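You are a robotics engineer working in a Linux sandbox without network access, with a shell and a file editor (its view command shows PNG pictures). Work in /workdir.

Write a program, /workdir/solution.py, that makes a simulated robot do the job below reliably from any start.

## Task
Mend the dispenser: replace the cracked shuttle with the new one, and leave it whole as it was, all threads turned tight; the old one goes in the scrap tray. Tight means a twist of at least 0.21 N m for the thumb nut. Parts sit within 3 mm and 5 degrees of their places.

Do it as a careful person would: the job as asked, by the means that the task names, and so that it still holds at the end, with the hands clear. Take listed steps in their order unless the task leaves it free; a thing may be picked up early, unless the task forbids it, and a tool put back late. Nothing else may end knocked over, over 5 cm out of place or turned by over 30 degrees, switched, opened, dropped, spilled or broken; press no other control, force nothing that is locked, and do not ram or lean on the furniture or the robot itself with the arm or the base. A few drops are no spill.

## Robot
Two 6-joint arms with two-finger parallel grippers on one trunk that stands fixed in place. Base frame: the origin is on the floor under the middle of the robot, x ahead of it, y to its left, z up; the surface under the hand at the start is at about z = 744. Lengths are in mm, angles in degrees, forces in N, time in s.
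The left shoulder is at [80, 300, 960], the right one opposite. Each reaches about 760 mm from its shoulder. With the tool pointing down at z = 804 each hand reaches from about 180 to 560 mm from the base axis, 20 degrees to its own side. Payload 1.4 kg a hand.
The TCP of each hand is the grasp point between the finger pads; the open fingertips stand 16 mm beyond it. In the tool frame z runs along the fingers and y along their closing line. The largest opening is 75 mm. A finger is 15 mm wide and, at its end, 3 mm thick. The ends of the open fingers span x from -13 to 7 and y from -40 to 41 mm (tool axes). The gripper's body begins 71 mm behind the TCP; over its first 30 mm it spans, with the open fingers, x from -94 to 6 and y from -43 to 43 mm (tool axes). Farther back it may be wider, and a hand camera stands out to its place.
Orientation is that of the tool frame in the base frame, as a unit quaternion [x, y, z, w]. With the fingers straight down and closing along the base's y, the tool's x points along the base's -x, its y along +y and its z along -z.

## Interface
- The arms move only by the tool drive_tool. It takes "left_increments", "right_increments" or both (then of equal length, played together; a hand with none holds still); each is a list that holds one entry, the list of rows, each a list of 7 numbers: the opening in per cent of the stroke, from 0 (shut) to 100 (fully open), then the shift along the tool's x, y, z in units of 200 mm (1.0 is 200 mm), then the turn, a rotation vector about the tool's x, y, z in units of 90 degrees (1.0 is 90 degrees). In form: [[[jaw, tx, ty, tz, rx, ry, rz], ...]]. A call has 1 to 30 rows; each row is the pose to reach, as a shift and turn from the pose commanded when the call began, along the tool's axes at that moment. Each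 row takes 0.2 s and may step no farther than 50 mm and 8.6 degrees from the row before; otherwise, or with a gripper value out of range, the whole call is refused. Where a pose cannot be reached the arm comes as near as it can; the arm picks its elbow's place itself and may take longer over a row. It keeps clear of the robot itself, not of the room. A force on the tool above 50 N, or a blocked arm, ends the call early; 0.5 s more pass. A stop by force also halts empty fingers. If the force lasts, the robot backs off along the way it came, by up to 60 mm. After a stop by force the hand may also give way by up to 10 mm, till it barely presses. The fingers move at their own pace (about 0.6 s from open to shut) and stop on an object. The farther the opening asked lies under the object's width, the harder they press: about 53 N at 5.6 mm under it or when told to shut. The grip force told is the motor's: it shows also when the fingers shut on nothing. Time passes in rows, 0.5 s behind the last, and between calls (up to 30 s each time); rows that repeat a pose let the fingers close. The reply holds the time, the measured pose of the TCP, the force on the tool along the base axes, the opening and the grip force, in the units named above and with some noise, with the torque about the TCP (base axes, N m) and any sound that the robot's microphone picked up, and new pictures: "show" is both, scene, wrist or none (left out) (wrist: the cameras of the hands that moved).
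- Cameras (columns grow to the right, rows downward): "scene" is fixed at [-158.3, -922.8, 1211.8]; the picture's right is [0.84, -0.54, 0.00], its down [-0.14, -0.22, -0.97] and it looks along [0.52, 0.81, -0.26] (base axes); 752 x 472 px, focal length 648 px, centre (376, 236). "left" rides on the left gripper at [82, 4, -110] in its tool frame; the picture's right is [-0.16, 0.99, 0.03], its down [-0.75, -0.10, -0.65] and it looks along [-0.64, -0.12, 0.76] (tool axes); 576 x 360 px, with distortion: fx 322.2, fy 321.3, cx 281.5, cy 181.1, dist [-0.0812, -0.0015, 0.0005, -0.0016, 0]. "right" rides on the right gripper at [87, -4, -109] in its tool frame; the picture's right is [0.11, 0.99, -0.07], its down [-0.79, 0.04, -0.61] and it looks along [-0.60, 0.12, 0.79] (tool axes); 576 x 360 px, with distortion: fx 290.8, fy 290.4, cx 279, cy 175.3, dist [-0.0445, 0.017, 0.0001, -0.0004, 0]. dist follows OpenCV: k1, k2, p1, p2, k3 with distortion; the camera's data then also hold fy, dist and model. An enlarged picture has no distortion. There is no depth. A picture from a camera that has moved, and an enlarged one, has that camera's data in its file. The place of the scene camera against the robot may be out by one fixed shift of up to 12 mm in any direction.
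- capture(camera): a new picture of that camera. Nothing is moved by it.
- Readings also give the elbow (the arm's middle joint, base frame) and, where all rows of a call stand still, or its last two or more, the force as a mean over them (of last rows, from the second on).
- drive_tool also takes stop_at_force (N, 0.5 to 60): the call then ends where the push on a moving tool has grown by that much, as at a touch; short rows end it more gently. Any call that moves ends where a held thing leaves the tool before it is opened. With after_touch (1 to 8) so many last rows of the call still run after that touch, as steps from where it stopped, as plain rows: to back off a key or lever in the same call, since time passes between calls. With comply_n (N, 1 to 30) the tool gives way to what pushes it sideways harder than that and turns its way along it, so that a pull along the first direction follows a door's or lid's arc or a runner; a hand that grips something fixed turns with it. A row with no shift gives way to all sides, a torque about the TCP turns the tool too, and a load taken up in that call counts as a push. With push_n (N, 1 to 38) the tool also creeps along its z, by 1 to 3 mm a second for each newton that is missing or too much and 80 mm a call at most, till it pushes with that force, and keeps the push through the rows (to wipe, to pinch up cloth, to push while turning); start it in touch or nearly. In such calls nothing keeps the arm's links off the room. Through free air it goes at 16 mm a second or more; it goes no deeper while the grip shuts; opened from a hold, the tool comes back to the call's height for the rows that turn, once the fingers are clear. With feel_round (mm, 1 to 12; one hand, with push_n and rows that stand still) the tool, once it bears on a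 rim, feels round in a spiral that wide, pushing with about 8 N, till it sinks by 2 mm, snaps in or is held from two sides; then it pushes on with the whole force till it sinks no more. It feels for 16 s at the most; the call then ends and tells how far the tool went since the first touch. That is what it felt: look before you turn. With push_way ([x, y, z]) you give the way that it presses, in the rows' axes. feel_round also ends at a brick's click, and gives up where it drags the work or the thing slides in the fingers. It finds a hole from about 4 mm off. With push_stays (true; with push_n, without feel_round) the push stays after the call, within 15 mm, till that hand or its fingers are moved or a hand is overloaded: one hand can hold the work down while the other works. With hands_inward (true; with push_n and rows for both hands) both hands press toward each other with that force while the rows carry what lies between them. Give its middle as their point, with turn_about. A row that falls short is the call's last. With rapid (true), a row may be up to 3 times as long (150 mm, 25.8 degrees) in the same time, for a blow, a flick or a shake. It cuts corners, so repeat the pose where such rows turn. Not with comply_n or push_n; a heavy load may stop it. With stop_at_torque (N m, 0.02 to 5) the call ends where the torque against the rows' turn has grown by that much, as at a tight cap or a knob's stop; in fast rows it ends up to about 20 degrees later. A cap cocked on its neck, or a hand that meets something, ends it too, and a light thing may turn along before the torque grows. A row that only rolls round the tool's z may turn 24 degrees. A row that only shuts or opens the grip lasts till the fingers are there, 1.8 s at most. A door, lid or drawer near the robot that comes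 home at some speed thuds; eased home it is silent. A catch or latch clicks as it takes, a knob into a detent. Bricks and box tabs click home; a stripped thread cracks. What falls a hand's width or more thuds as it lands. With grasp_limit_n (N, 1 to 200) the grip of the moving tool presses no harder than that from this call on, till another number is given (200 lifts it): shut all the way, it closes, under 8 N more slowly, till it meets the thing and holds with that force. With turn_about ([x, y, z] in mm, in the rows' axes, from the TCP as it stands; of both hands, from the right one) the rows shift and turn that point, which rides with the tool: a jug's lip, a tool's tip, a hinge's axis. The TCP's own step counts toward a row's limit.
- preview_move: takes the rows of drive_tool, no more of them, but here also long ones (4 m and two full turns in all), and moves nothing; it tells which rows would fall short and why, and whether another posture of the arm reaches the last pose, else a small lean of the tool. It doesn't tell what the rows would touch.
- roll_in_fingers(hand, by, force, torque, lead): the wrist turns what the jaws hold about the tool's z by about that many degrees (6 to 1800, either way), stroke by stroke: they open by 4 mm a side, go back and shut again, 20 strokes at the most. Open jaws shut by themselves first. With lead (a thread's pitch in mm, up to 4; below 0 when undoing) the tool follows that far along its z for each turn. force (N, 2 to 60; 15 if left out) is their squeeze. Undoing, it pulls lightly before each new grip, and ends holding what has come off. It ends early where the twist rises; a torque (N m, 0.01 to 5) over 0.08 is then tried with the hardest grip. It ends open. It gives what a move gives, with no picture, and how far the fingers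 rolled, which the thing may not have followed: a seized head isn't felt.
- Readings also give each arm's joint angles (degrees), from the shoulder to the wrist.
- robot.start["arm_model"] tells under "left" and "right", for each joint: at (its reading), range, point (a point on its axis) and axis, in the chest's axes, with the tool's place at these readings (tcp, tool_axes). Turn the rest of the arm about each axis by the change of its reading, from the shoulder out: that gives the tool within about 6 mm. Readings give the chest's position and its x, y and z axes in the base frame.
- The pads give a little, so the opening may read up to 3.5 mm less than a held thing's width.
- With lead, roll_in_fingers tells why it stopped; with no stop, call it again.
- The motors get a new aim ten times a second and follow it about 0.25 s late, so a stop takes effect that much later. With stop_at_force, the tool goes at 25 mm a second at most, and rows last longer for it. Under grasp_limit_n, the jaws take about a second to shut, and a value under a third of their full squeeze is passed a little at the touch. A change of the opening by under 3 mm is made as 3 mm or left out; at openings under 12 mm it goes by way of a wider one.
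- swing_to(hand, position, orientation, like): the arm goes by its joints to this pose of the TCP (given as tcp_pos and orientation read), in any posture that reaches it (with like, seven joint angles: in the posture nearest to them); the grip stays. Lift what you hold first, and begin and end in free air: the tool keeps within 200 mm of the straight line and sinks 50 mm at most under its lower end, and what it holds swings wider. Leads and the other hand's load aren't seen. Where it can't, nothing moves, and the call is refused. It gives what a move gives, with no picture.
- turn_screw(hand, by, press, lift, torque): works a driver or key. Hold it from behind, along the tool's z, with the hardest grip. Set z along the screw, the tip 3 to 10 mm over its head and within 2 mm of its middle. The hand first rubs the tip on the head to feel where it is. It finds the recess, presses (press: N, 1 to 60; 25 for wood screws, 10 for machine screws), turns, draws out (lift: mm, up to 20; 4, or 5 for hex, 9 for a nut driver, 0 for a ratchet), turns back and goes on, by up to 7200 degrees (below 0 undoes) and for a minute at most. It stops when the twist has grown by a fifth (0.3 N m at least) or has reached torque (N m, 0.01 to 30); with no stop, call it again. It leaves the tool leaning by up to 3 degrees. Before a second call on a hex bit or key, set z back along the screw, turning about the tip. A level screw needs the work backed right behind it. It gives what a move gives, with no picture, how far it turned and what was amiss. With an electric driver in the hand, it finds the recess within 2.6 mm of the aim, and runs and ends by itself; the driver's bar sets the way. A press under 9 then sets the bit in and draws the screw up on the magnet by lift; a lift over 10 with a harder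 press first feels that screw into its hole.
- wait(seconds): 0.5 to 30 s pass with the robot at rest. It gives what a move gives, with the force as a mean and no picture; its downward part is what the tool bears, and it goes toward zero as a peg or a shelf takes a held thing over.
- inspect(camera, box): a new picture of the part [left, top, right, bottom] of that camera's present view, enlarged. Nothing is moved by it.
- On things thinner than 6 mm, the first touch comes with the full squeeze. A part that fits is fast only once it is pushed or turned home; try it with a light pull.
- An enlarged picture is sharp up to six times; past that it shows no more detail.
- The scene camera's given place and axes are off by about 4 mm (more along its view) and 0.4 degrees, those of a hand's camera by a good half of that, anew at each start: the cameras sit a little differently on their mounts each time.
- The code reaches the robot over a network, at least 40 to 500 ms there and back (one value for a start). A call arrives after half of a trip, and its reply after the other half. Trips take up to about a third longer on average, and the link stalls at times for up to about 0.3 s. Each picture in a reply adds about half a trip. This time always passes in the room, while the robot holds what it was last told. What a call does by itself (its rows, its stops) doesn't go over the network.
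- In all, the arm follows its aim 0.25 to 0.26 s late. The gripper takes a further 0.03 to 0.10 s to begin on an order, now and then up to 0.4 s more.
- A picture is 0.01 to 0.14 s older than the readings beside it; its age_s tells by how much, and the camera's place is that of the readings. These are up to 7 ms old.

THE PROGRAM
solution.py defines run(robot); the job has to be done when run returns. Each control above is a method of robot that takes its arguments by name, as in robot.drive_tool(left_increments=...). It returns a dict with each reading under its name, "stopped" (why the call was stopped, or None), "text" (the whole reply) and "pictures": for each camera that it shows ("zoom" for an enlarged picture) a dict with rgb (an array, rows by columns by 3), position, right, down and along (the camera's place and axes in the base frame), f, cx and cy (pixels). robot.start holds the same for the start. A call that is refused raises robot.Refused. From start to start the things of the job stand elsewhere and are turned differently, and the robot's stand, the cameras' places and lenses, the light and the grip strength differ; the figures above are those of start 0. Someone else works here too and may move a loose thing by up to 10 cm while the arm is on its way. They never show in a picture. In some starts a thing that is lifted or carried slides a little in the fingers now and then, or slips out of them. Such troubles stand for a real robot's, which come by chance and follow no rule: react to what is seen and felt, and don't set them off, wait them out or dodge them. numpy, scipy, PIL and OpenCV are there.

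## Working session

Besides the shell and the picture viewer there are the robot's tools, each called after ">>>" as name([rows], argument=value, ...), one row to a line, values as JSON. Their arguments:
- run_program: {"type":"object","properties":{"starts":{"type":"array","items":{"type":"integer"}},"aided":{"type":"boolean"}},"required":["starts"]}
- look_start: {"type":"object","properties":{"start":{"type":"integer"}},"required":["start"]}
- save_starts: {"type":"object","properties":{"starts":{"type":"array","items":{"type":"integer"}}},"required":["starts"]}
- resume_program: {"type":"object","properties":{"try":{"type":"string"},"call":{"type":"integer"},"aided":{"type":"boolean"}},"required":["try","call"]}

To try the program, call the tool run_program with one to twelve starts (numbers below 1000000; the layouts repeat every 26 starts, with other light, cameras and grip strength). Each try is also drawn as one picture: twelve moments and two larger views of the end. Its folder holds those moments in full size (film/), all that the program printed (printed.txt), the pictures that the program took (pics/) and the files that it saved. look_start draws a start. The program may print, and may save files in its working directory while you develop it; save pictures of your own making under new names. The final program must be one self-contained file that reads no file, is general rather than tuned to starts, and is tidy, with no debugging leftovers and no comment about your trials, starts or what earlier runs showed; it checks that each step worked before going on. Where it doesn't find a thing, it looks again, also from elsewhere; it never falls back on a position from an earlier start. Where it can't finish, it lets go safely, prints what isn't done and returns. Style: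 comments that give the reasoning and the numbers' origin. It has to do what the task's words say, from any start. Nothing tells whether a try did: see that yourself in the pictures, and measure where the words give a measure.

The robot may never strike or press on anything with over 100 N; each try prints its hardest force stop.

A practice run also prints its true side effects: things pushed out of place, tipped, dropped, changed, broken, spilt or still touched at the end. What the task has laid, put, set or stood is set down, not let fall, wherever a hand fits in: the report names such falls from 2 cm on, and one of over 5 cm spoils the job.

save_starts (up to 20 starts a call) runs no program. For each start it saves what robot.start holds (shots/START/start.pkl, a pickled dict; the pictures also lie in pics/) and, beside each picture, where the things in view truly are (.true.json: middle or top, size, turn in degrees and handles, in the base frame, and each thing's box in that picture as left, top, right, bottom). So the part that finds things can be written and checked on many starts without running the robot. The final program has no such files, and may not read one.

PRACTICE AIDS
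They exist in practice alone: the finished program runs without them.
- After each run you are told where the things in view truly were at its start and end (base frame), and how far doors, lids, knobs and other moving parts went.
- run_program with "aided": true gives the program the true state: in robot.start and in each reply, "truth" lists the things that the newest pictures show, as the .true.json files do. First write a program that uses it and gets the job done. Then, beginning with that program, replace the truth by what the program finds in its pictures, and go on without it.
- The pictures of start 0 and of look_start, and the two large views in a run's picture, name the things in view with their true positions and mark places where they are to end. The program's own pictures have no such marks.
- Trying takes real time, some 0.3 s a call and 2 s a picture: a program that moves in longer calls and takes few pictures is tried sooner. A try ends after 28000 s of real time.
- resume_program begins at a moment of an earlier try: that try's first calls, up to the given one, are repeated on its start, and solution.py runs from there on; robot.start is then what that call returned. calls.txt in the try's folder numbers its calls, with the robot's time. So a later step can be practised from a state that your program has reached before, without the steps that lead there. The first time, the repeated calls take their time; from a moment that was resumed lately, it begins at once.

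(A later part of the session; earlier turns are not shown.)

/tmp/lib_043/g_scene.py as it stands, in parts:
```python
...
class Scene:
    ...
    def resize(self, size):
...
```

```bash
cd /workdir; cat lib/i_nuts.py
```

```text
# ---------------------------------------------------------------------------
# The thumb nuts
# ---------------------------------------------------------------------------

PITCH = 1.  # of a 6 mm thread
# Twists (N m) for stops, which go by what lies beyond the joints' friction. A free nut stays under SNUG.
# TIGHT is half as much again as the task asks, and about what the pads can hold on the nut's rim.
SNUG, ASKED, TIGHT = 0.1, 0.21, 0.33
# A single reading of the twist includes the joints' friction, up to 0.2 N m on a free nut.
STIFF = 0.35
# A nut that is off waits on the top plate, between the peg in the middle and its rod: this part of the way out.
BERTH = 0.53


class NutHand:
    """A hand at a nut on its rod. It is tilted, since the arm can't point straight down this far out and
    this high, and so it turns the nut by swinging round it, stroke by stroke."""

    def __init__(self, scene, nut, rod):
        self.scene, self.nut, self.rod = scene, nut, rod
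        seat, options = scene.at(rod, 0, NUT_SEAT)[:3, 3], []
        for arm, tilt in itertools.product(scene.arms, (25, 33, 41)):
            room = scene.room(arm, *scene.things, alone=True)
            headings = bearing(seat - arm.linkage.root) + np.arange(-80, 81, 5)
            free = [room.merit([shift(*seat + z * UP) @ nut_grasp(heading, tilt) for z in (0, 40)], 42) > 0.5
                    for heading in headings]
            for good, run in itertools.groupby(zip(free, headings), key=lambda entry: entry[0]):
                run = [heading for _, heading in run]
                options.append((good * (run[-1] - run[0]) - 1.5 * tilt, arm, tilt, run[0], run[-1]))
        _, self.arm, self.tilt, self.low, self.high = max(options, key=lambda option: option[0])
        if max(option[0] for option in options) < -20:
            raise Trouble("neither arm can turn the nut where it is")
        self.middle, self.opening = (self.low + self.high) / 2, nut.width + 17
        self.press = 4.
        log('NUTHAND', self.arm.side, self.tilt, self.low, self.high)  #DBG
        if nut.carrier is not scene.other(self.arm):
            scene.stand_by(scene.other(self.arm))

    @property
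    def rise(self):
        """How far the nut stands over its seat."""
        return self.nut.local[2, 3] - NUT_SEAT * self.scene.size

    @rise.setter
    def rise(self, height):
        self.nut.put(self.scene.at(self.rod, 0, NUT_SEAT) @ shift(z=height), self.scene.base)

    def heading(self):
        return self.middle + wrap(bearing(self.arm.where()[:3, 1]) - 90 - self.middle)

    def at(self, heading, higher=0.):
        return shift(*self.nut.where()[:3, 3] + higher * UP) @ nut_grasp(heading, self.tilt)

    def arc(self, start, end, pace, press=0.):
        count = max(1, math.ceil(abs(end - start) / pace))
        return [self.arm.pressing(self.at(h), -press * UP) for h in np.linspace(start, end, count + 1)[1:]]

    def measure(self, closely=False):
        """See where the hand is, and how high the nut stands."""
        views = self.scene.look(self.arm, *[apply(self.nut.where(), 5 * UP), 70] * closely)
        if not self.scene.refine(views, self.nut, (0.2, 0.2, 3, 0.5, 0.5, 0.01)):
            raise Trouble("the thumb nut isn't seen on its rod")
        self.rise = self.rise
        log('RISE', self.rise)  #DBG

    def approach(self, heading):
        self.scene.go(self.arm, self.at(heading, 30), self.opening)
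        self.measure()
        self.arm.descend(self.at(heading, 1), 32 * UP)
        if self.arm.angles()[2] < 50:  # with the elbow this straight, the hand's error changes even on so short a way
            self.scene.look(self.arm)
            self.arm.glide(self.at(heading), tremor=0.7)

    def stroke(self, start, end, press=0., pace=20.):
        """Open, swing to the start, shut and turn the nut to the end."""
        now = self.heading()
        back, turn = self.arc(now, start, 20), self.arc(start, end, pace, press)
        loosen = self.arc(now, now, 1) * 2 if self.arm.opening == 0 else []
        openings = [0, self.opening][:len(loosen)] + [self.opening] * (len(back) + 1) + [0] * (len(turn) + 1)
        self.arm.play(loosen + back + back[-1:] * 2 + turn, openings)
        self.feel()
        self.rise += PITCH * (end - start) / 360
        log('  twist', self.twist())  #DBG

    def feel(self):
        if not self.arm.holds(self.nut.width):
            raise Trouble("the fingers have missed the thumb nut")

    def twist(self):
        return self.arm.twist(self.nut.where()[:3, 3])

    def let_go(self):
        self.arm.release(self.opening)
        self.arm.leave()

    def stood_firm(self, before):
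        """Whether the dispenser has kept its pose. It stands free, so if not, it is pressed down harder from now on."""
        self.measure()
        turned = abs(offset(before, self.scene.base.where())[5]) > 3
        self.press += 8 * turned
        if self.press > 20:
            raise Trouble("the dispenser turns along with the thumb nut")
        return not turned

    def break_loose(self):
        """The first turn is short, in case the dispenser turns along."""
        while True:
            before = self.scene.base.where()
            self.stroke(self.middle - 8, self.middle, self.press, 2)
            self.arm.play(self.arc(self.heading(), self.heading(), 1))
            if self.stood_firm(before):
                return

    def unscrew(self):
        """Ends with the nut in the hand, over its rod."""
        self.approach(self.middle - 8)
        self.break_loose()
        aside = self.handy(self.scene.at(BERTH * self.rod, 0, NUT_SEAT)[:3, 3])
        turned = measured = 0.
        while turned < 12 * 360:
            self.stroke(self.low, self.high)
            turned += self.high - self.low
            if turned - measured > 600:
                self.measure()
                measured = turned
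            # Five to seven turns of thread hold it.
            if (self.rise > 4.4 or turned > 6 * 360) and self.lift_off(aside, turned > 7.5 * 360):
                return
        raise Trouble("the thumb nut doesn't come off")

    def lift_off(self, heading, surely):
        """Try the nut with a light pull: on its thread it gives under 2 mm. A harder one would walk the dispenser."""
        def pull(higher, force):
            self.arm.play([self.arm.pressing(self.at(heading, higher), force * UP)] * 2)
            log('PULL', self.rise, self.arm.where()[2, 3] - height)  #DBG
            return self.arm.where()[2, 3] - height

        self.stroke(heading, heading)
        grasp, height = inv(self.arm.where()) @ self.nut.where(), self.arm.where()[2, 3]
        if (pull(4, 3) < 2.8 and not surely) or pull(14, 0.5) < 6:
            return False
        self.nut.put(upright((self.arm.where() @ grasp)[:3, 3], self.heading() - 90), self.arm)
        return True

    def handy(self, point):
        """The heading from which the fingers have most room around a nut at this point."""
        room, headings = self.scene.room(self.arm, self.nut), np.arange(self.low + 5, self.high - 4, 5)
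        merits = [room.merit([shift(*point + z * UP) @ nut_grasp(h, self.tilt) for z in (8, 30)], self.nut.width + 12)
                  - abs(h - self.middle) / 500 for h in headings]
        return headings[np.argmax(merits)]

    def carry(self, x):
        """Bring the held nut over a place on the top plate. It passes close over the rod, so a slip is no great fall.

        Returns the hand's heading.
        """
        scene, arm = self.scene, self.arm
        heading = np.clip(self.heading(), self.low + 5, self.high - 5)
        here, there = self.nut.where()[:3, 3], scene.at(x, 0, ROD_TOP)[:3, 3] + 4 * UP
        goal = self.upright_at(there, heading) @ inv(self.nut.local)
        if norm(there - here) > 60:
            scene.go(arm, shift(z=15) @ goal)
        elif here[2] < there[2] - 1:
            arm.settle(shift(*(here - there)[:2]) @ goal, 2)
        arm.way_out = 20 * UP
        arm.settle(goal, 2, 10)  # a nut that has slid down catches on the rod, and would drag the dispenser along
        return heading

    def park(self):
        scene = self.scene
        scene.see_load(scene.look(self.arm), self.nut)
        berth = self.upright_at(scene.at(BERTH * self.rod, 0, NUT_SEAT)[:3, 3], self.carry(BERTH * self.rod))
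        scene.set_down(self.nut, berth, 11, 28 * UP, 12)
        self.nut.put(self.nut.where(), scene.top)
        scene.see(self.arm, self.nut)

    def upright_at(self, point, heading):
        """The held nut's pose when it stands at a point, with the hand at a heading."""
        return upright(point, heading + math.copysign(90, self.nut.local[1, 0]))

    def fetch(self):
        scene, nut = self.scene, self.nut
        if not nut.known():
            scene.seek(nut)
            scene.stand_by(scene.other(self.arm))
        room, point = scene.room(self.arm, nut), nut.where()[:3, 3]
        if point[2] > scene.at(z=NUT_SEAT - 10)[2, 3]:
            grasp = nut_grasp(self.handy(point), self.tilt)
        else:
            grasp = max((nut_grasp(heading, tilt) for tilt in (25, 12, 37, 47) for heading in range(0, 360, 10)),
                        key=lambda g: room.merit([shift(*point + z * UP) @ g for z in (4, 30)], nut.width + 13))
        nut.put(upright(point, bearing(grasp[:3, 1])), nut.carrier)  # it is round, so it counts as held along its x
        scene.take(self.arm, nut, inv(nut.where()) @ shift(*point) @ grasp, 13, 28 * UP)

    def set_on_rod(self):
        """The nut drops 6 mm onto the rod if it comes down within a millimetre of it; else it stays on top."""
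        scene, arm = self.scene, self.arm
        heading = self.carry(self.rod)

        def over(height, aside=0 * UP):
            top = scene.at(self.rod, 0, ROD_TOP)[:3, 3]
            return self.upright_at(top + aside + height * UP, heading) @ inv(self.nut.local)

        for attempt in range(12):
            # The first tries go to the place seen, the later ones round it in a widening spiral.
            aside = 0.6 * math.sqrt(max(attempt - 1, 0)) * about(2, 137 * attempt)[:, 0]
            if attempt % 3 == 0:
                if not scene.see_load(scene.look(arm, scene.at(self.rod, 0, ROD_TOP + 3)[:3, 3], 65), self.nut):
                    raise Trouble("the thumb nut lies askew in the fingers")
            arm.settle(over(3, aside), 1.)
            miss = arm.glide(over(-4, aside), 2.5, -UP, tremor=0.6)
            scene.feel_load(self.nut)
            log('PECK', attempt, miss)  #DBG
            if miss[2] > -1.5:
                self.rise = (ROD_TOP - NUT_SEAT) * scene.size - 6
                arm.way_out = 30 * UP
                return
            arm.move(over(6))
        raise Trouble("the thumb nut doesn't go onto its rod")

    def screw(self, way):
        """Screw the nut down by so many mm. Returns whether it ran freely."""
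        angle = 360 * way / PITCH
        count = math.ceil(angle / (self.high - self.low))
        for _ in range(count):
            self.stroke(self.middle + angle / count / 2, self.middle - angle / count / 2, 1.5)
            if self.twist() > STIFF:
                return False
        return True

    def run_down(self):
        """Screw the nut down to just over the plate. Alone it can't be tightened: it would only tip the plate.

        Its height is seen to 0.7 mm, so it is left that far up.
        """
        for _ in range(6):
            if self.rise < 2.6:
                self.screw(self.rise - 0.7)
                return
            if not self.screw(min(self.rise - 1.6, 2)):
                self.stroke(self.low, self.high)  # it has begun crooked
            self.measure(bool(self.rise < 2.6))
        raise Trouble(f"the thumb nut stays {self.rise:.1f} mm over the plate")

    def wring(self, twist, angle, pace):
        """Turn the nut on until the twist is reached. Returns how far it went; infinity if the angle wasn't enough."""
        start = min(self.high, self.middle + angle / 2)
        self.approach(start)
        before = self.scene.base.where()
        self.stroke(start, start, self.press)
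        turn, start = self.arc(start, 2 * self.middle - start, pace, self.press), self.heading()
        stopped = self.arm.play(turn, stop_at_torque=twist)
        self.feel()
        turned = start - self.heading() if stopped else math.inf
        log('WRING', stopped, start - self.heading(), twist)  #DBG
        self.let_go()
        if not stopped and twist > SNUG:
            self.stood_firm(before)
        return turned

    def slacken(self, angle):
        self.approach(self.middle - angle / 2)
        self.stroke(self.middle - angle / 2, self.middle + angle / 2, self.press, 3)
        log('WRING', True, -angle, 0.1)  #DBG
        self.let_go()
```

```bash
cd /workdir; cat lib/j_job.py; cat src/dev.py; cat /tmp/cfg.py; ls runs/043_start316/pics | tail -20
```

```text
# ---------------------------------------------------------------------------
# The shuttles
# ---------------------------------------------------------------------------

# A shuttle's depth is how far its nose is inside the channel. Its stop is behind the guide plate from 60 on.
HOME, PAST, OUT = CHANNEL_END - MOUTH, 69., -14.
# The stop needs the plate 11 mm up; at 19 the top plate would come off the rods.
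STOP, LIFT = 11., 15.7
OFF_KNOB = np.array([0., -12., 32.])  # the way by which the fingers leave the knob
# The hopper leaves and meets its seat by so many mm a row, since the nuts lie loose on it.
GENTLY = 0.8


class Exchange:
    """Two hands at the dispenser: the holder raises the hopper by an end of its guide plate, along the rods,
    while the puller slides a shuttle through under it by the knob."""

    def __init__(self, scene, shuttle):
        self.scene, self.shuttle, options = scene, shuttle, []
        self.weight, self.sag = 2., 0.  # of the hopper; the weight (N) is a low guess
        for self.holder, self.end, self.tilt in itertools.product(scene.arms, (-1, 1), (66, 61, 56)):
            for grasp in self.knob_grasps():
                options.append((self.course(grasp)[0], self.holder, self.end, self.tilt, grasp))
        self.ease, self.holder, self.end, self.tilt, self.grasp = max(options, key=lambda option: option[0])
        log('EXCHANGE', self.ease, self.holder.side, self.end, self.tilt, 0)  #DBG
        if self.ease < 0.1:
            raise Trouble("the two hands can't both get at the dispenser as it stands")

    @property
    def puller(self):
        return self.scene.other(self.holder)

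    def knob_grasps(self):
        """Any steeper, and the fingers' heels meet the top plate; any flatter, and the camera meets the table."""
        return [hand_at((0, -52 * self.scene.size, 8), 90, tilt) for tilt in (42, 45, 48)]

    def plate_grasp(self):
        """As near the hopper's middle as the palm can get before it meets the top plate."""
        point = self.scene.size * np.array([(74 - 0.7 * self.tilt) * self.end, 0, GUIDE_SEAT]) + UP
        return hand_at(point, 90 + 90 * self.end, self.tilt)

    def station(self, depth, pitch, height=0., aside=0., yaw=0.):
        """A shuttle's pose on its way. With its knob raised (pitch), the hand clears the robot's stand.

        The deeper it is, the less it may slant, or its back would stand higher under the plate than its stop.
        """
        scene, pitch = self.scene, min(pitch, np.interp(depth, (12, 50, PAST), (20, 11, 0)))
        nose = scene.at(0, MOUTH + depth - NOSE_HEIGHT * math.sin(math.radians(pitch)), CHANNEL_FLOOR)
        return nose @ upright((aside, 0, height), yaw) @ pose(about(0, -pitch)) @ shift(y=-NOSE * scene.size)

    def depth(self):
        size, T = self.scene.size, inv(self.scene.base.where()) @ self.shuttle.where()
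        return apply(T, [0, NOSE * size, NOSE_HEIGHT * size])[1] / size - MOUTH

    def at_home(self, grasp):
        """The merit of the puller's coming to the knob of a shuttle that is home."""
        scene, T = self.scene, self.station(HOME, 0) @ grasp
        with scene.hopper.supposed(scene.at(z=0)):
            room = scene.room(self.puller, scene.old, scene.new, alone=True)
        return room.merit([T, shift(*scene.base.where()[:3, :3] @ OFF_KNOB) @ T], SHUTTLE_WIDTH * scene.size)

    def course(self, grasp):
        """The merit of the puller's whole way with this grasp, and the pitch to do it with."""
        scene = self.scene
        holding = scene.room(self.holder, scene.base, self.shuttle, *scene.mounted(), alone=True)
        grips = [scene.at(x * self.end, 0, z) @ self.plate_grasp() for x, z in ((0, LIFT), (0, 0), (45, 20))]
        hold = holding.merit(grips, scene.hopper.width + 14)
        if hold <= 0:
            return hold, 0
        with scene.hopper.supposed(scene.at(z=LIFT)):
            room = scene.room(self.puller, scene.old, scene.new, alone=True)
        room.other = self.holder.balls(self.holder.angles_for(grips[0]), scene.hopper.width)

        def merit(pitch):
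            poses = [self.station(depth, pitch) @ grasp for depth in (OUT, 12, 30, 50, 60, PAST)]
            return min(room.merit(poses, SHUTTLE_WIDTH * scene.size), 1) - pitch / 100

        way, best = max((merit(pitch), pitch) for pitch in range(0, 21, 4))
        return min(hold, self.at_home(grasp), way), best

    def merit(self, arm, grasp):
        return self.course(grasp)[0] if arm is self.puller and from_the_front(grasp) else 0.

    def hold_up(self):
        """Raise the hopper by finding its weight. Pulled up by position alone it would stick, then jump."""
        scene, arm = self.scene, self.holder
        scene.yield_to_rods()
        raised = scene.at(z=LIFT + self.sag)
        goal, point = raised @ inv(scene.hopper.local), apply(raised, GUIDE_SEAT * scene.size * UP)
        softness = np.radians(SOFTNESS) @ arm.levers(goal, point)[:, 2] ** 2
        miss = (raised - scene.hopper.where())[2, 3]
        for _ in range(14):
            if miss > LIFT / 2:
                arm.move(goal, GENTLY, self.weight * UP, point)
            else:
                arm.glide(goal, 5, self.weight * UP, point, 0.8)
            scene.feel_load(scene.hopper)
            miss = (raised - scene.hopper.where())[2, 3]
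            log('LIFT', self.weight, miss, softness)  #DBG
            if abs(miss) < 0.7:
                return
            self.weight = min(self.weight + 0.75 * min(miss, 9) / softness, 9)
        if abs(miss) > 2:
            raise Trouble("the hopper doesn't rise as it should")

    def lift(self):
        scene = self.scene
        way_out, rest = scene.base.where()[:3, :3] @ [45 * self.end, 0, 20], scene.hopper.local
        scene.take(self.holder, scene.hopper, self.plate_grasp(), 14, way_out)
        # The rods keep the plate in place, so here it is the hand that the grip has squared up.
        scene.look(self.holder)
        scene.hopper.put(scene.base.where() @ rest, self.holder)
        self.hold_up()
        scene.look(self.holder)  # under load the hand lies lower than it is read
        self.hold_up()

    def check_gap(self, views):
        """The puller's camera looks straight into the gap. If the plate has sagged in the holder's fingers,
        which the rods allow by some 6 degrees, it is held that much higher."""
        scene, level = self.scene, self.scene.hopper.where()
        scene.feel_load(scene.hopper)
        with scene.hopper.supposed(level):
            pads = apply(self.holder.where(), PADS)
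            seen = scene.refine(views, scene.hopper, (0.3, 0.05, 1.2, 0.05, 4, 0.05), pads, MATCH + 0.08)
            sag = np.clip(apply(level - scene.hopper.where(), GUIDE_SEAT * scene.size * UP)[2], -2, 6)
        log('GAP', seen, sag)  #DBG
        if seen and abs(sag - self.sag) > 1:
            self.sag = sag
            self.hold_up()

    def take_knob(self):
        scene, shuttle = self.scene, self.shuttle
        scene.stand_by(self.holder)
        scene.take(self.puller, shuttle, self.grasp, 18, scene.base.where()[:3, :3] @ OFF_KNOB)
        # The channel keeps the shuttle level and square, so here it is the hand that the grip has moved.
        place = self.station(self.depth(), 0)
        scene.look(self.puller)
        shuttle.put(place, self.puller)

    def slide(self, goal, height):
        """Slide the held shuttle to a depth in stages, each too short to drag the dispenser if it is blocked."""
        shuttle = self.shuttle
        pitch, start = self.course(inv(shuttle.local))[1], self.depth()
        for depth in np.linspace(start, goal, math.ceil(abs(goal - start) / 21) + 1)[1:]:
            way = self.scene.base.where()[:3, 1] * np.sign(depth - self.depth())
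            aim = self.station(depth, pitch, height) @ inv(shuttle.local)
            for push in (0, 1.2, 2.5):
                lag = self.puller.glide(aim, 6, push * way, tremor=0.7) @ way
                self.scene.feel_load(shuttle)
                log('SLIDE', depth, push, lag)  #DBG
                if lag < 5:
                    break
            else:
                raise Trouble(f"the {shuttle.name} sticks {HOME - self.depth():.0f} mm from home")

    @contextlib.contextmanager
    def raised(self, retreat):
        """Keep the hopper up for the shuttle. After trouble that goes back, lest the plate come down on its stop."""
        self.lift()
        try:
            yield
        except Trouble:
            if self.puller.holds(self.shuttle.width):
                self.slide(retreat, 1)
            raise
        self.scene.lower_hopper()

    def draw_out(self):
        scene, old = self.scene, self.scene.old
        self.take_knob()
        if self.depth() > PAST:
            self.slide(PAST, 0.5)
        with self.raised(PAST):
            self.check_gap(scene.look(self.puller))
            self.slide(OUT, 1)
            scene.see_load(scene.look(self.holder), old)
            if self.depth() > -2:
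                self.slide(OUT, 1)
        scene.hopper.put(scene.base.where(), scene.base)
        self.puller.way_out = 5 * UP

    def from_the_side(self):
        """The puller's camera sees little but the knob. The holder's shows how the new shuttle lies in the fingers.

        Sideways the pads hold it true to 1.5 mm at the nose, which is better than this view could tell.
        """
        scene, new, view = self.scene, self.scene.new, self.scene.look(self.holder)[0]
        scene.feel_load(new)
        T, share = fit_in_patch(view, view.teal(), new.body, new.where(), (0.05, 3, 3, 6, 0.05, 0.05),
                                [scene.base.placed(), scene.hopper.placed()], apply(self.puller.where(), PADS))
        log('SIDE', share, offset(np.eye(4), inv(new.where()) @ T)); overlay('side', view, [(new.body, T)], scene.placed(new))  #DBG
        if share < 0.4:
            raise Trouble("the new shuttle isn't seen in the fingers")
        new.put(T, self.puller)

    def enter(self):
        """Bring the new shuttle's nose into the channel, which is only 2 mm wider.

        So it comes aslant: one corner goes in with room to spare, then sideways to its wall, which guides the rest.
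        """
        scene, arm, new = self.scene, self.puller, self.scene.new
        self.from_the_side()
        room, (merit, pitch) = scene.room(arm, new), self.course(inv(new.local))
        if merit <= 0:
            raise Trouble("the new shuttle has slid too far in the fingers")

        def at(depth, height, aside, yaw):
            return self.station(depth, pitch, height, aside, yaw) @ inv(new.local)

        yaw = max((10, -10, 6, -6, 2, -2), key=lambda angle: abs(angle) / 40 + np.tanh(
            2 * room.merit([at(depth, 2, 0, angle) for depth in (-10, 5)], new.width)))
        side = np.sign(yaw)
        # The stop has under 5 mm of headroom, so several heights are tried.
        for height in (2.2, 3.4, 1., 2.2, 4.6, -0.2):
            arm.settle(at(-11, height, -6 * side, yaw))
            self.check_gap(scene.look(arm, scene.at(0, MOUTH, GUIDE_SEAT + 6)[:3, 3], 100))
            self.from_the_side()
            arm.settle(at(-7, height, -6 * side, yaw), 1.2)
            log('NOSE', yaw, (inv(self.station(0, pitch)) @ new.where() @ [0, NOSE * scene.size, 0, 1])[:3] - [0, NOSE * scene.size, 0])  #DBG
            for depth, aside, slant in ((2, -6, 1), (5, 7, 1), (12, 3, 0.3), (20, 0, 0)):
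                arm.glide(at(depth, height, aside * side, slant * yaw), 4, tremor=0.8)
                scene.feel_load(new)
                log('ENTER', height, depth, (inv(self.station(0, pitch)) @ new.where() @ [0, NOSE * scene.size, 0, 1])[:3] - [0, NOSE * scene.size, 0])  #DBG
                if self.depth() < depth - 6:
                    break
            else:
                return
        raise Trouble("the new shuttle doesn't go into the channel")

    def slide_in(self):
        scene, arm, new = self.scene, self.puller, self.scene.new
        if new.carrier is scene.base:
            self.take_knob()
        else:
            scene.bring(new, self.merit, [(1.5, grasp) for grasp in self.knob_grasps()])
            scene.go(arm, self.station(OUT - 12, self.course(inv(new.local))[1], 6) @ inv(new.local))
            scene.look(arm)
            arm.way_out = 5 * UP
        if self.depth() < PAST - 5:
            with self.raised(OUT):
                if self.depth() < 5:
                    self.enter()
                self.slide(PAST, 1.5)
                scene.refine(scene.look(self.holder) + scene.look(arm), new, IN_CHANNEL)
                if self.depth() < PAST - 4:
                    self.slide(PAST + 2, 1)
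        # Its place is at the channel's end wall. The push there stays under the 7 N that move the dispenser.
        self.slide(HOME - 5, 0.5)
        arm.glide(self.station(HOME + 1.5, 0) @ inv(new.local), 4, 2 * scene.base.where()[:3, 1], tremor=0.6)
        scene.hopper.put(scene.base.where(), scene.base)  # by now no stop can be under it
        scene.leave_in_channel(new)
        scene.see(arm, new)
        log('HOME', self.depth() - HOME)  #DBG
        if new.carrier is not scene.base or self.depth() < HOME - 1.6:
            raise Trouble("the new shuttle isn't home")


# ---------------------------------------------------------------------------
# The job
# ---------------------------------------------------------------------------

class Job(Handling):
    """Each step goes on from wherever the things are, so it can be tried again after trouble."""

    scrapped = tray_doubted = False

    def yield_to_rods(self):
        """The rods keep the held hopper in its place and square, so a seeming miss there is an error in the hand's
        pose. To work against it would only jam the plate on their threads."""
        plate = self.hopper.where() @ shift(z=GUIDE_SEAT * self.size)
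        miss = offset(plate, self.base.where()) * [1, 1, 0, 0, 0, 1]
        log('YIELD', miss)  #DBG
        self.hopper.put(nudged(self.hopper.where(), miss, plate[:3, 3]), self.hopper.carrier)

    def lower_hopper(self):
        arm, height = self.hopper.carrier, 0.
        with contextlib.suppress(Trouble):
            self.feel_load(self.hopper)
            self.yield_to_rods()
            seat = self.base.where() @ inv(self.hopper.local)
            # Held up on its way, it either sticks on the rods or rests on the stop of a shuttle that is half in.
            held_up = arm.move(seat, GENTLY)[2] < -3 and arm.glide(seat, tremor=0.6)[2] < -STOP / 2
            log('LOWERED', (self.hopper.where() - self.base.where())[2, 3])  #DBG
            if held_up:
                arm.release(self.hopper.width + 14)
                views, parts = self.look(arm), (self.hopper, self.top)
                height = max((0, *STOP + np.arange(-2, 3)), key=lambda z: evidence(
                    views, [(part.body, self.at(z=z)) for part in parts], [self.base.placed()]))
                log('PROPPED', height)  #DBG
        self.hopper.put(self.at(z=height), self.base)
        arm.release(self.hopper.width + 14)
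        self.stand_by(arm)

    def leave_in_channel(self, shuttle):
        arm, depth = shuttle.carrier, (inv(self.base.where()) @ shuttle.where())[1, 3]
        shuttle.put(self.at(z=CHANNEL_FLOOR) @ shift(y=min(depth, CHANNEL_END - NOSE)), self.base)
        arm.release(shuttle.width + 18)
        arm.way_out = self.base.where()[:3, :3] @ OFF_KNOB
        arm.leave()

    def in_channel(self, shuttle):
        x, y, z = apply(inv(self.at(0, MOUTH, CHANNEL_FLOOR)) @ shuttle.where(), [0, NOSE * self.size, 0])
        return abs(x) < 8 and abs(z) < 10 and 10 < y < 110

    def turning_hold(self, angle):
        """The best hold on the sides of the top plate for turning the dispenser: (merit, arm, grasp)."""
        base, options = self.base, []
        ends = base.where(), base.where() @ pose(about(2, angle))
        for arm, way, tilt in itertools.product(self.arms, (1, -1), range(9, 60, 8)):
            grasp, merit = hand_at((-8 * way, 0, (NUT_SEAT - 8) * self.size), 90 - 90 * way, tilt), 1.
            for T in ends:
                with base.supposed(T):
                    room = self.room(arm, self.top, alone=True)
                merit = min(merit, room.merit([shift(z=z) @ T @ grasp for z in (0, 40)], base.width + 14))
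            options.append((merit - abs(tilt - 25) / 200, arm, grasp))
        return max(options, key=lambda option: option[0])

    def turn_dispenser(self, angle):
        """Turn it on the spot. The nuts have to be on."""
        base, goal = self.base, self.base.where() @ pose(about(2, angle))
        merit, arm, grasp = self.turning_hold(angle)
        log('STAND', merit, arm.side, angle)  #DBG
        if merit <= 0:
            raise Trouble("neither arm can turn the dispenser")
        self.stand_by(self.other(arm))
        self.take(arm, base, grasp, 14, 32 * UP)
        relief = 8 * UP  # about half its weight, so that it slides easily
        try:
            arm.move(arm.where(), 5, relief)
            arm.glide(goal @ inv(base.local), 5, relief)
            arm.move(shift(z=(goal - base.where())[2, 3]) @ arm.where(), 5)
        finally:
            middle = apply(base.where(), NUT_SEAT * self.size * UP)
            base.put(upright((*middle[:2], self.table), bearing(base.where()[:3, 0])))
            arm.release(base.width + 14)
        arm.leave()
        self.look(arm)
        log('STOOD', offset(base.where(), goal))  #DBG
        if abs(offset(base.where(), goal)[5]) > 8:
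            raise Trouble("the dispenser hasn't turned with the hand")

    def make_room(self):
        """If the hands can hardly both get at the dispenser as it stands, turn it, and no farther than need be."""
        start, room = self.base.where(), self.room(self.arms[0], self.base, *self.mounted(), alone=True)

        def spare(angle):
            """It is to leave room for fingers round other things."""
            dots = apply(start @ pose(about(2, angle)), self.base.body.dots)
            return min(room.gaps(dots).min() - 30, on_map(self.back_room, dots).min() - 15)

        def ease(angle):
            turning = self.turning_hold(angle)[0] if angle else 1
            with self.base.supposed(start @ pose(about(2, angle))), contextlib.suppress(Trouble):
                return min(Exchange(self, self.old).ease, turning)
            return -math.inf

        best, least = (-0.5, None), min(spare(0) - 1, 0)
        for angle in sorted(range(-90, 91, 15), key=abs):
            cost = 0.2 * (angle != 0) + abs(angle) / 200
            if 0.85 - cost > best[0] and min(map(spare, np.linspace(0, angle, 7))) > least:
                best = max(best, (min(ease(angle), 0.85) - cost, angle), key=lambda option: option[0])
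        if best[1] is None:
            raise Trouble("the two hands can't both get at the dispenser, however it is turned")
        if best[1]:
            self.turn_dispenser(best[1])

    def turn_back(self):
        angle = offset(self.base.where(), self.place)[5]
        if abs(angle) > 10:
            self.turn_dispenser(angle)

    def take_off(self, nut, rod):
        hand = NutHand(self, nut, rod)
        if nut.carrier is self.base:
            hand.unscrew()
        elif nut.carrier is None:
            hand.fetch()
        if nut.carrier is not self.top:
            hand.park()

    def tray_spot(self, arm, grasp):
        """The best place in the tray for the cracked shuttle in this grasp, with its merit."""
        room, best = self.room(arm, self.old, alone=True), (0., None)
        # Held by the knob, it is let down nose first, so that the slanting fingers stay clear of the rim.
        lie = shift(y=NOSE * self.size) @ pose(about(0, -6 * from_the_front(grasp))) @ shift(y=-(NOSE + 3) * self.size)
        for end, turn, x, y in itertools.product((0, 180), (0, -12, 12, -24, 24), (0, -12, 12), (0, -6, 6)):
            spot = self.tray.where() @ upright((x, y, TRAY_FLOOR), end + turn) @ lie
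            at_rim = apply(spot, self.old.body.dots) * [1, 1, 0] + (self.tray.where()[2, 3] + TRAY_RIM - 2) * UP
            merit = min((room.gaps(at_rim).min() - 4) / 12, 1.5)
            if merit > best[0]:
                merit = min(merit, room.merit([spot @ grasp, shift(*HOVER) @ spot @ grasp], self.old.width + 12))
                best = max(best, (merit, spot), key=lambda option: option[0])
        return best[0] - 0.15, best[1]

    def see_tray(self, views):
        """An arm that is stretched far out may hang a centimetre lower than it is read."""
        return self.refine(views, self.tray, (6, 6, 3, 0.7, 0.7, 2), heights=(-5, 5, 10, 15))

    def scrap(self):
        old = self.old
        if old.carrier is self.base:
            Exchange(self, old).draw_out()
        if not old.known():
            self.seek(old)
        if self.tray_doubted:
            self.seek(self.tray)
            self.tray_doubted = False
        if self.scrapped and self.in_tray():
            return
        # If it has merely fallen into the tray, one try is made to take it up and lay it down properly.
        self.scrapped = self.in_tray()
        arm = self.bring(old, lambda a, grasp: self.tray_spot(a, grasp)[0])

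        def spot():
            T = self.tray_spot(arm, inv(old.local))[1]
            if T is None:
                raise Trouble("the hand can't get into the scrap tray")
            return T

        self.stand_by(self.other(arm))
        self.go(arm, shift(*HOVER) @ spot() @ inv(old.local))
        views = [self.picture(arm)]
        blind = from_the_front(inv(old.local))
        if not blind:
            self.see_load(views, old)
        self.tray_doubted = True  # until the shuttle rests in it
        if not self.see_tray(views):
            raise Trouble("the scrap tray isn't where it was")
        self.set_down(old, spot(), 12, HOVER, 20 if blind else 10)  # unseen, its nose may have drooped
        self.scrapped, self.tray_doubted = True, False
        self.face(arm, self.tray.where()[:3, 3], 0, 0, 300)
        views = [self.picture(arm)]
        self.see_tray(views)
        if not self.refine(views, old, (8, 8, 4, 6, 2, 5), old.where()[:3, 3]) and not self.note(old, views):
            old.lose()
        if not self.in_tray():
            raise Trouble("the cracked shuttle isn't seen lying flat in the scrap tray")

    def in_tray(self):
        if not self.old.known() or self.old.carrier or lean(self.old.where()) > 9:  # on the rim it leans by 13
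            return False
        corners = apply(inv(self.tray.where()) @ self.old.where(), self.old.body.starts)
        return (np.abs(corners[:, :2]) < self.tray.body.starts[:, :2].max(0) + 6).all()

    def put_on(self, nut, rod):
        hand = NutHand(self, nut, rod)
        if nut.carrier is self.base:
            hand.approach(hand.middle)
        else:
            if nut.carrier is hand.arm:
                hand.park()  # after trouble it is gripped anew
            hand.fetch()
            hand.set_on_rod()
        hand.run_down()
        hand.let_go()

    def level(self, hands):
        """Bring both nuts to bear with the top plate level.

        The plate is a seesaw on the hopper. Tipped, it loads the lower nut three times as much as the other, so
        that one stops at once while the other turns on and on. Level, it stops both after a short turn.
        """
        last = math.inf
        for hand in 12 * hands:
            turned = hand.wring(SNUG, 150, 5)
            if max(last, turned) < 25:
                return
            if turned < 4:
                hand.slacken(30)
            last = turned
        raise Trouble("the thumb nuts don't come to bear")

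    def tighten(self):
        """By turns. From snug to tight is about 25 degrees, and a stop comes late: hence short, slow strokes."""
        hands = [NutHand(self, nut, rod) for nut, rod in zip(self.nuts, (-ROD_X, ROD_X))][::-1]
        self.level(hands)
        # Poor pads slip before TIGHT is reached. The nuts must then at least withstand what is asked.
        for twist in [TIGHT] * 6 + [ASKED]:
            if max(hand.wring(twist, 27, 2) for hand in hands) < math.inf:
                break
        else:
            raise Trouble("the thumb nuts don't get tight")
        if max(hand.rise for hand in hands) > 3:
            raise Trouble("the thumb nuts are tight, but the top plate sits too high")

    def back_off(self):
        """After trouble: note what has been lost, let go of what is fast in the dispenser, and lay a shuttle aside."""
        if self.hopper.carrier in self.arms:
            self.lower_hopper()
        for arm in self.arms:
            load = next((t for t in self.things if t.carrier is arm), None)
            if load in (self.old, self.new) and self.in_channel(load):
                self.leave_in_channel(load)
            elif load is None or not arm.holds(load.width):
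                if load is not None:
                    load.lose()
                if arm.opening == 0:
                    arm.release(min(max(arm.width(), 25) + 15, STROKE))
                arm.leave()
            elif load in self.nuts:
                arm.leave()
        for shuttle in (self.old, self.new):
            if shuttle.carrier in self.arms:
                self.lay_aside(shuttle)

    def give_up(self):
        for thing in (*self.nuts, self.old, self.new):
            with contextlib.suppress(Trouble):
                if thing.carrier in self.arms:
                    self.lay_aside(thing)
        self.fold()

    def fold(self):
        for arm in self.arms:
            with contextlib.suppress(Trouble):
                self.stand_by(arm)

    def steps(self):
        rods = list(zip(("first", "second"), self.nuts, (-ROD_X, ROD_X)))
        return ([("finding the things", self.survey), ("making room for the hands", self.make_room)]
                + [(f"taking off the {name} nut", functools.partial(self.take_off, *rod)) for name, *rod in rods]
                + [("scrapping the cracked shuttle", self.scrap),
                   ("fitting the new shuttle", lambda: Exchange(self, self.new).slide_in())]
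                + [(f"putting back the {name} nut", functools.partial(self.put_on, *rod)) for name, *rod in rods]
                + [("turning the dispenser back", self.turn_back), ("tightening the nuts", self.tighten)])

    def attempt(self, name, step):
        for _ in range(10):
            try:
                step()
                return True
            except (Trouble, ValueError, cv2.error) as trouble:  # the latter two from a fit with nothing to go by
                print(f"Trouble in {name}: {trouble}.")
                log('TROUBLE', name, trouble)  #DBG
            for _ in range(3):
                with contextlib.suppress(Trouble):
                    self.back_off()
                    break
        return False


def run(robot):
    job = Job(robot)
    steps = job.steps()
    while steps and job.attempt(*steps[0]):
        steps.pop(0)
    if steps:
        job.give_up()
        print("Not done: " + "; ".join(name for name, _ in steps) + ".")
    else:
        job.fold()
        print("Done: the new shuttle is in, both nuts are tight, and the cracked shuttle lies in the scrap tray.")
import os
CFG = dict(only=None, ck=None)
def run(robot):
    try:
        job = restore(robot, CFG['ck']) if CFG['ck'] else Job(robot)
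        steps = list(enumerate(job.steps())); first = getattr(job, 'done', 0)
        for i, (name, step) in steps[first:]:
            if CFG['only'] is not None and i not in CFG['only']: continue
            log('STEP', i, name)
            if not job.attempt(name, step):
                job.give_up(); print('Not done', name); return
            job.done = i + 1; checkpoint(job, str(i)); job.kept = None
        job.fold(); print('Done; size', round(job.size, 3), 'real', round(time.time() - _T0))
    except Exception:
        log(traceback.format_exc()); print('crash', traceback.format_exc()[-400:])
    finally: dump()
CFG['only']=None
349_zoom.json
349_zoom.png
355_left.json
355_left.png
359_left.json
359_left.png
363_left.json
363_left.png
368_left.json
368_left.png
372_left.json
372_left.png
376_left.json
376_left.png
380_left.json
380_left.png
384_left.json
384_left.png
388_left.json
388_left.png
```

```bash
cd /workdir; ls runs/043_start316/pics/*.png | tail -16; python3 - <<'E'
import glob,cv2,numpy as np
fs=sorted(glob.glob('runs/043_start316/pics/*.png'))
fs=fs[-14:-6]+fs[-1:]
ims=[cv2.putText(cv2.resize(cv2.imread(f),(576,360)),f.split('/')[-1],(5,20),0,0.6,(0,0,255),2) for f in fs]
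cv2.imwrite('/tmp/v.png',np.vstack([np.hstack(ims[i:i+3]) for i in (0,3,6)]))
E
```

```text
runs/043_start316/pics/310_zoom.png
runs/043_start316/pics/322_left.png
runs/043_start316/pics/329_left.png
runs/043_start316/pics/338_left.png
runs/043_start316/pics/342_left.png
runs/043_start316/pics/348_left.png
runs/043_start316/pics/349_zoom.png
runs/043_start316/pics/355_left.png
runs/043_start316/pics/359_left.png
runs/043_start316/pics/363_left.png
runs/043_start316/pics/368_left.png
runs/043_start316/pics/372_left.png
runs/043_start316/pics/376_left.png
runs/043_start316/pics/380_left.png
runs/043_start316/pics/384_left.png
runs/043_start316/pics/388_left.png
```

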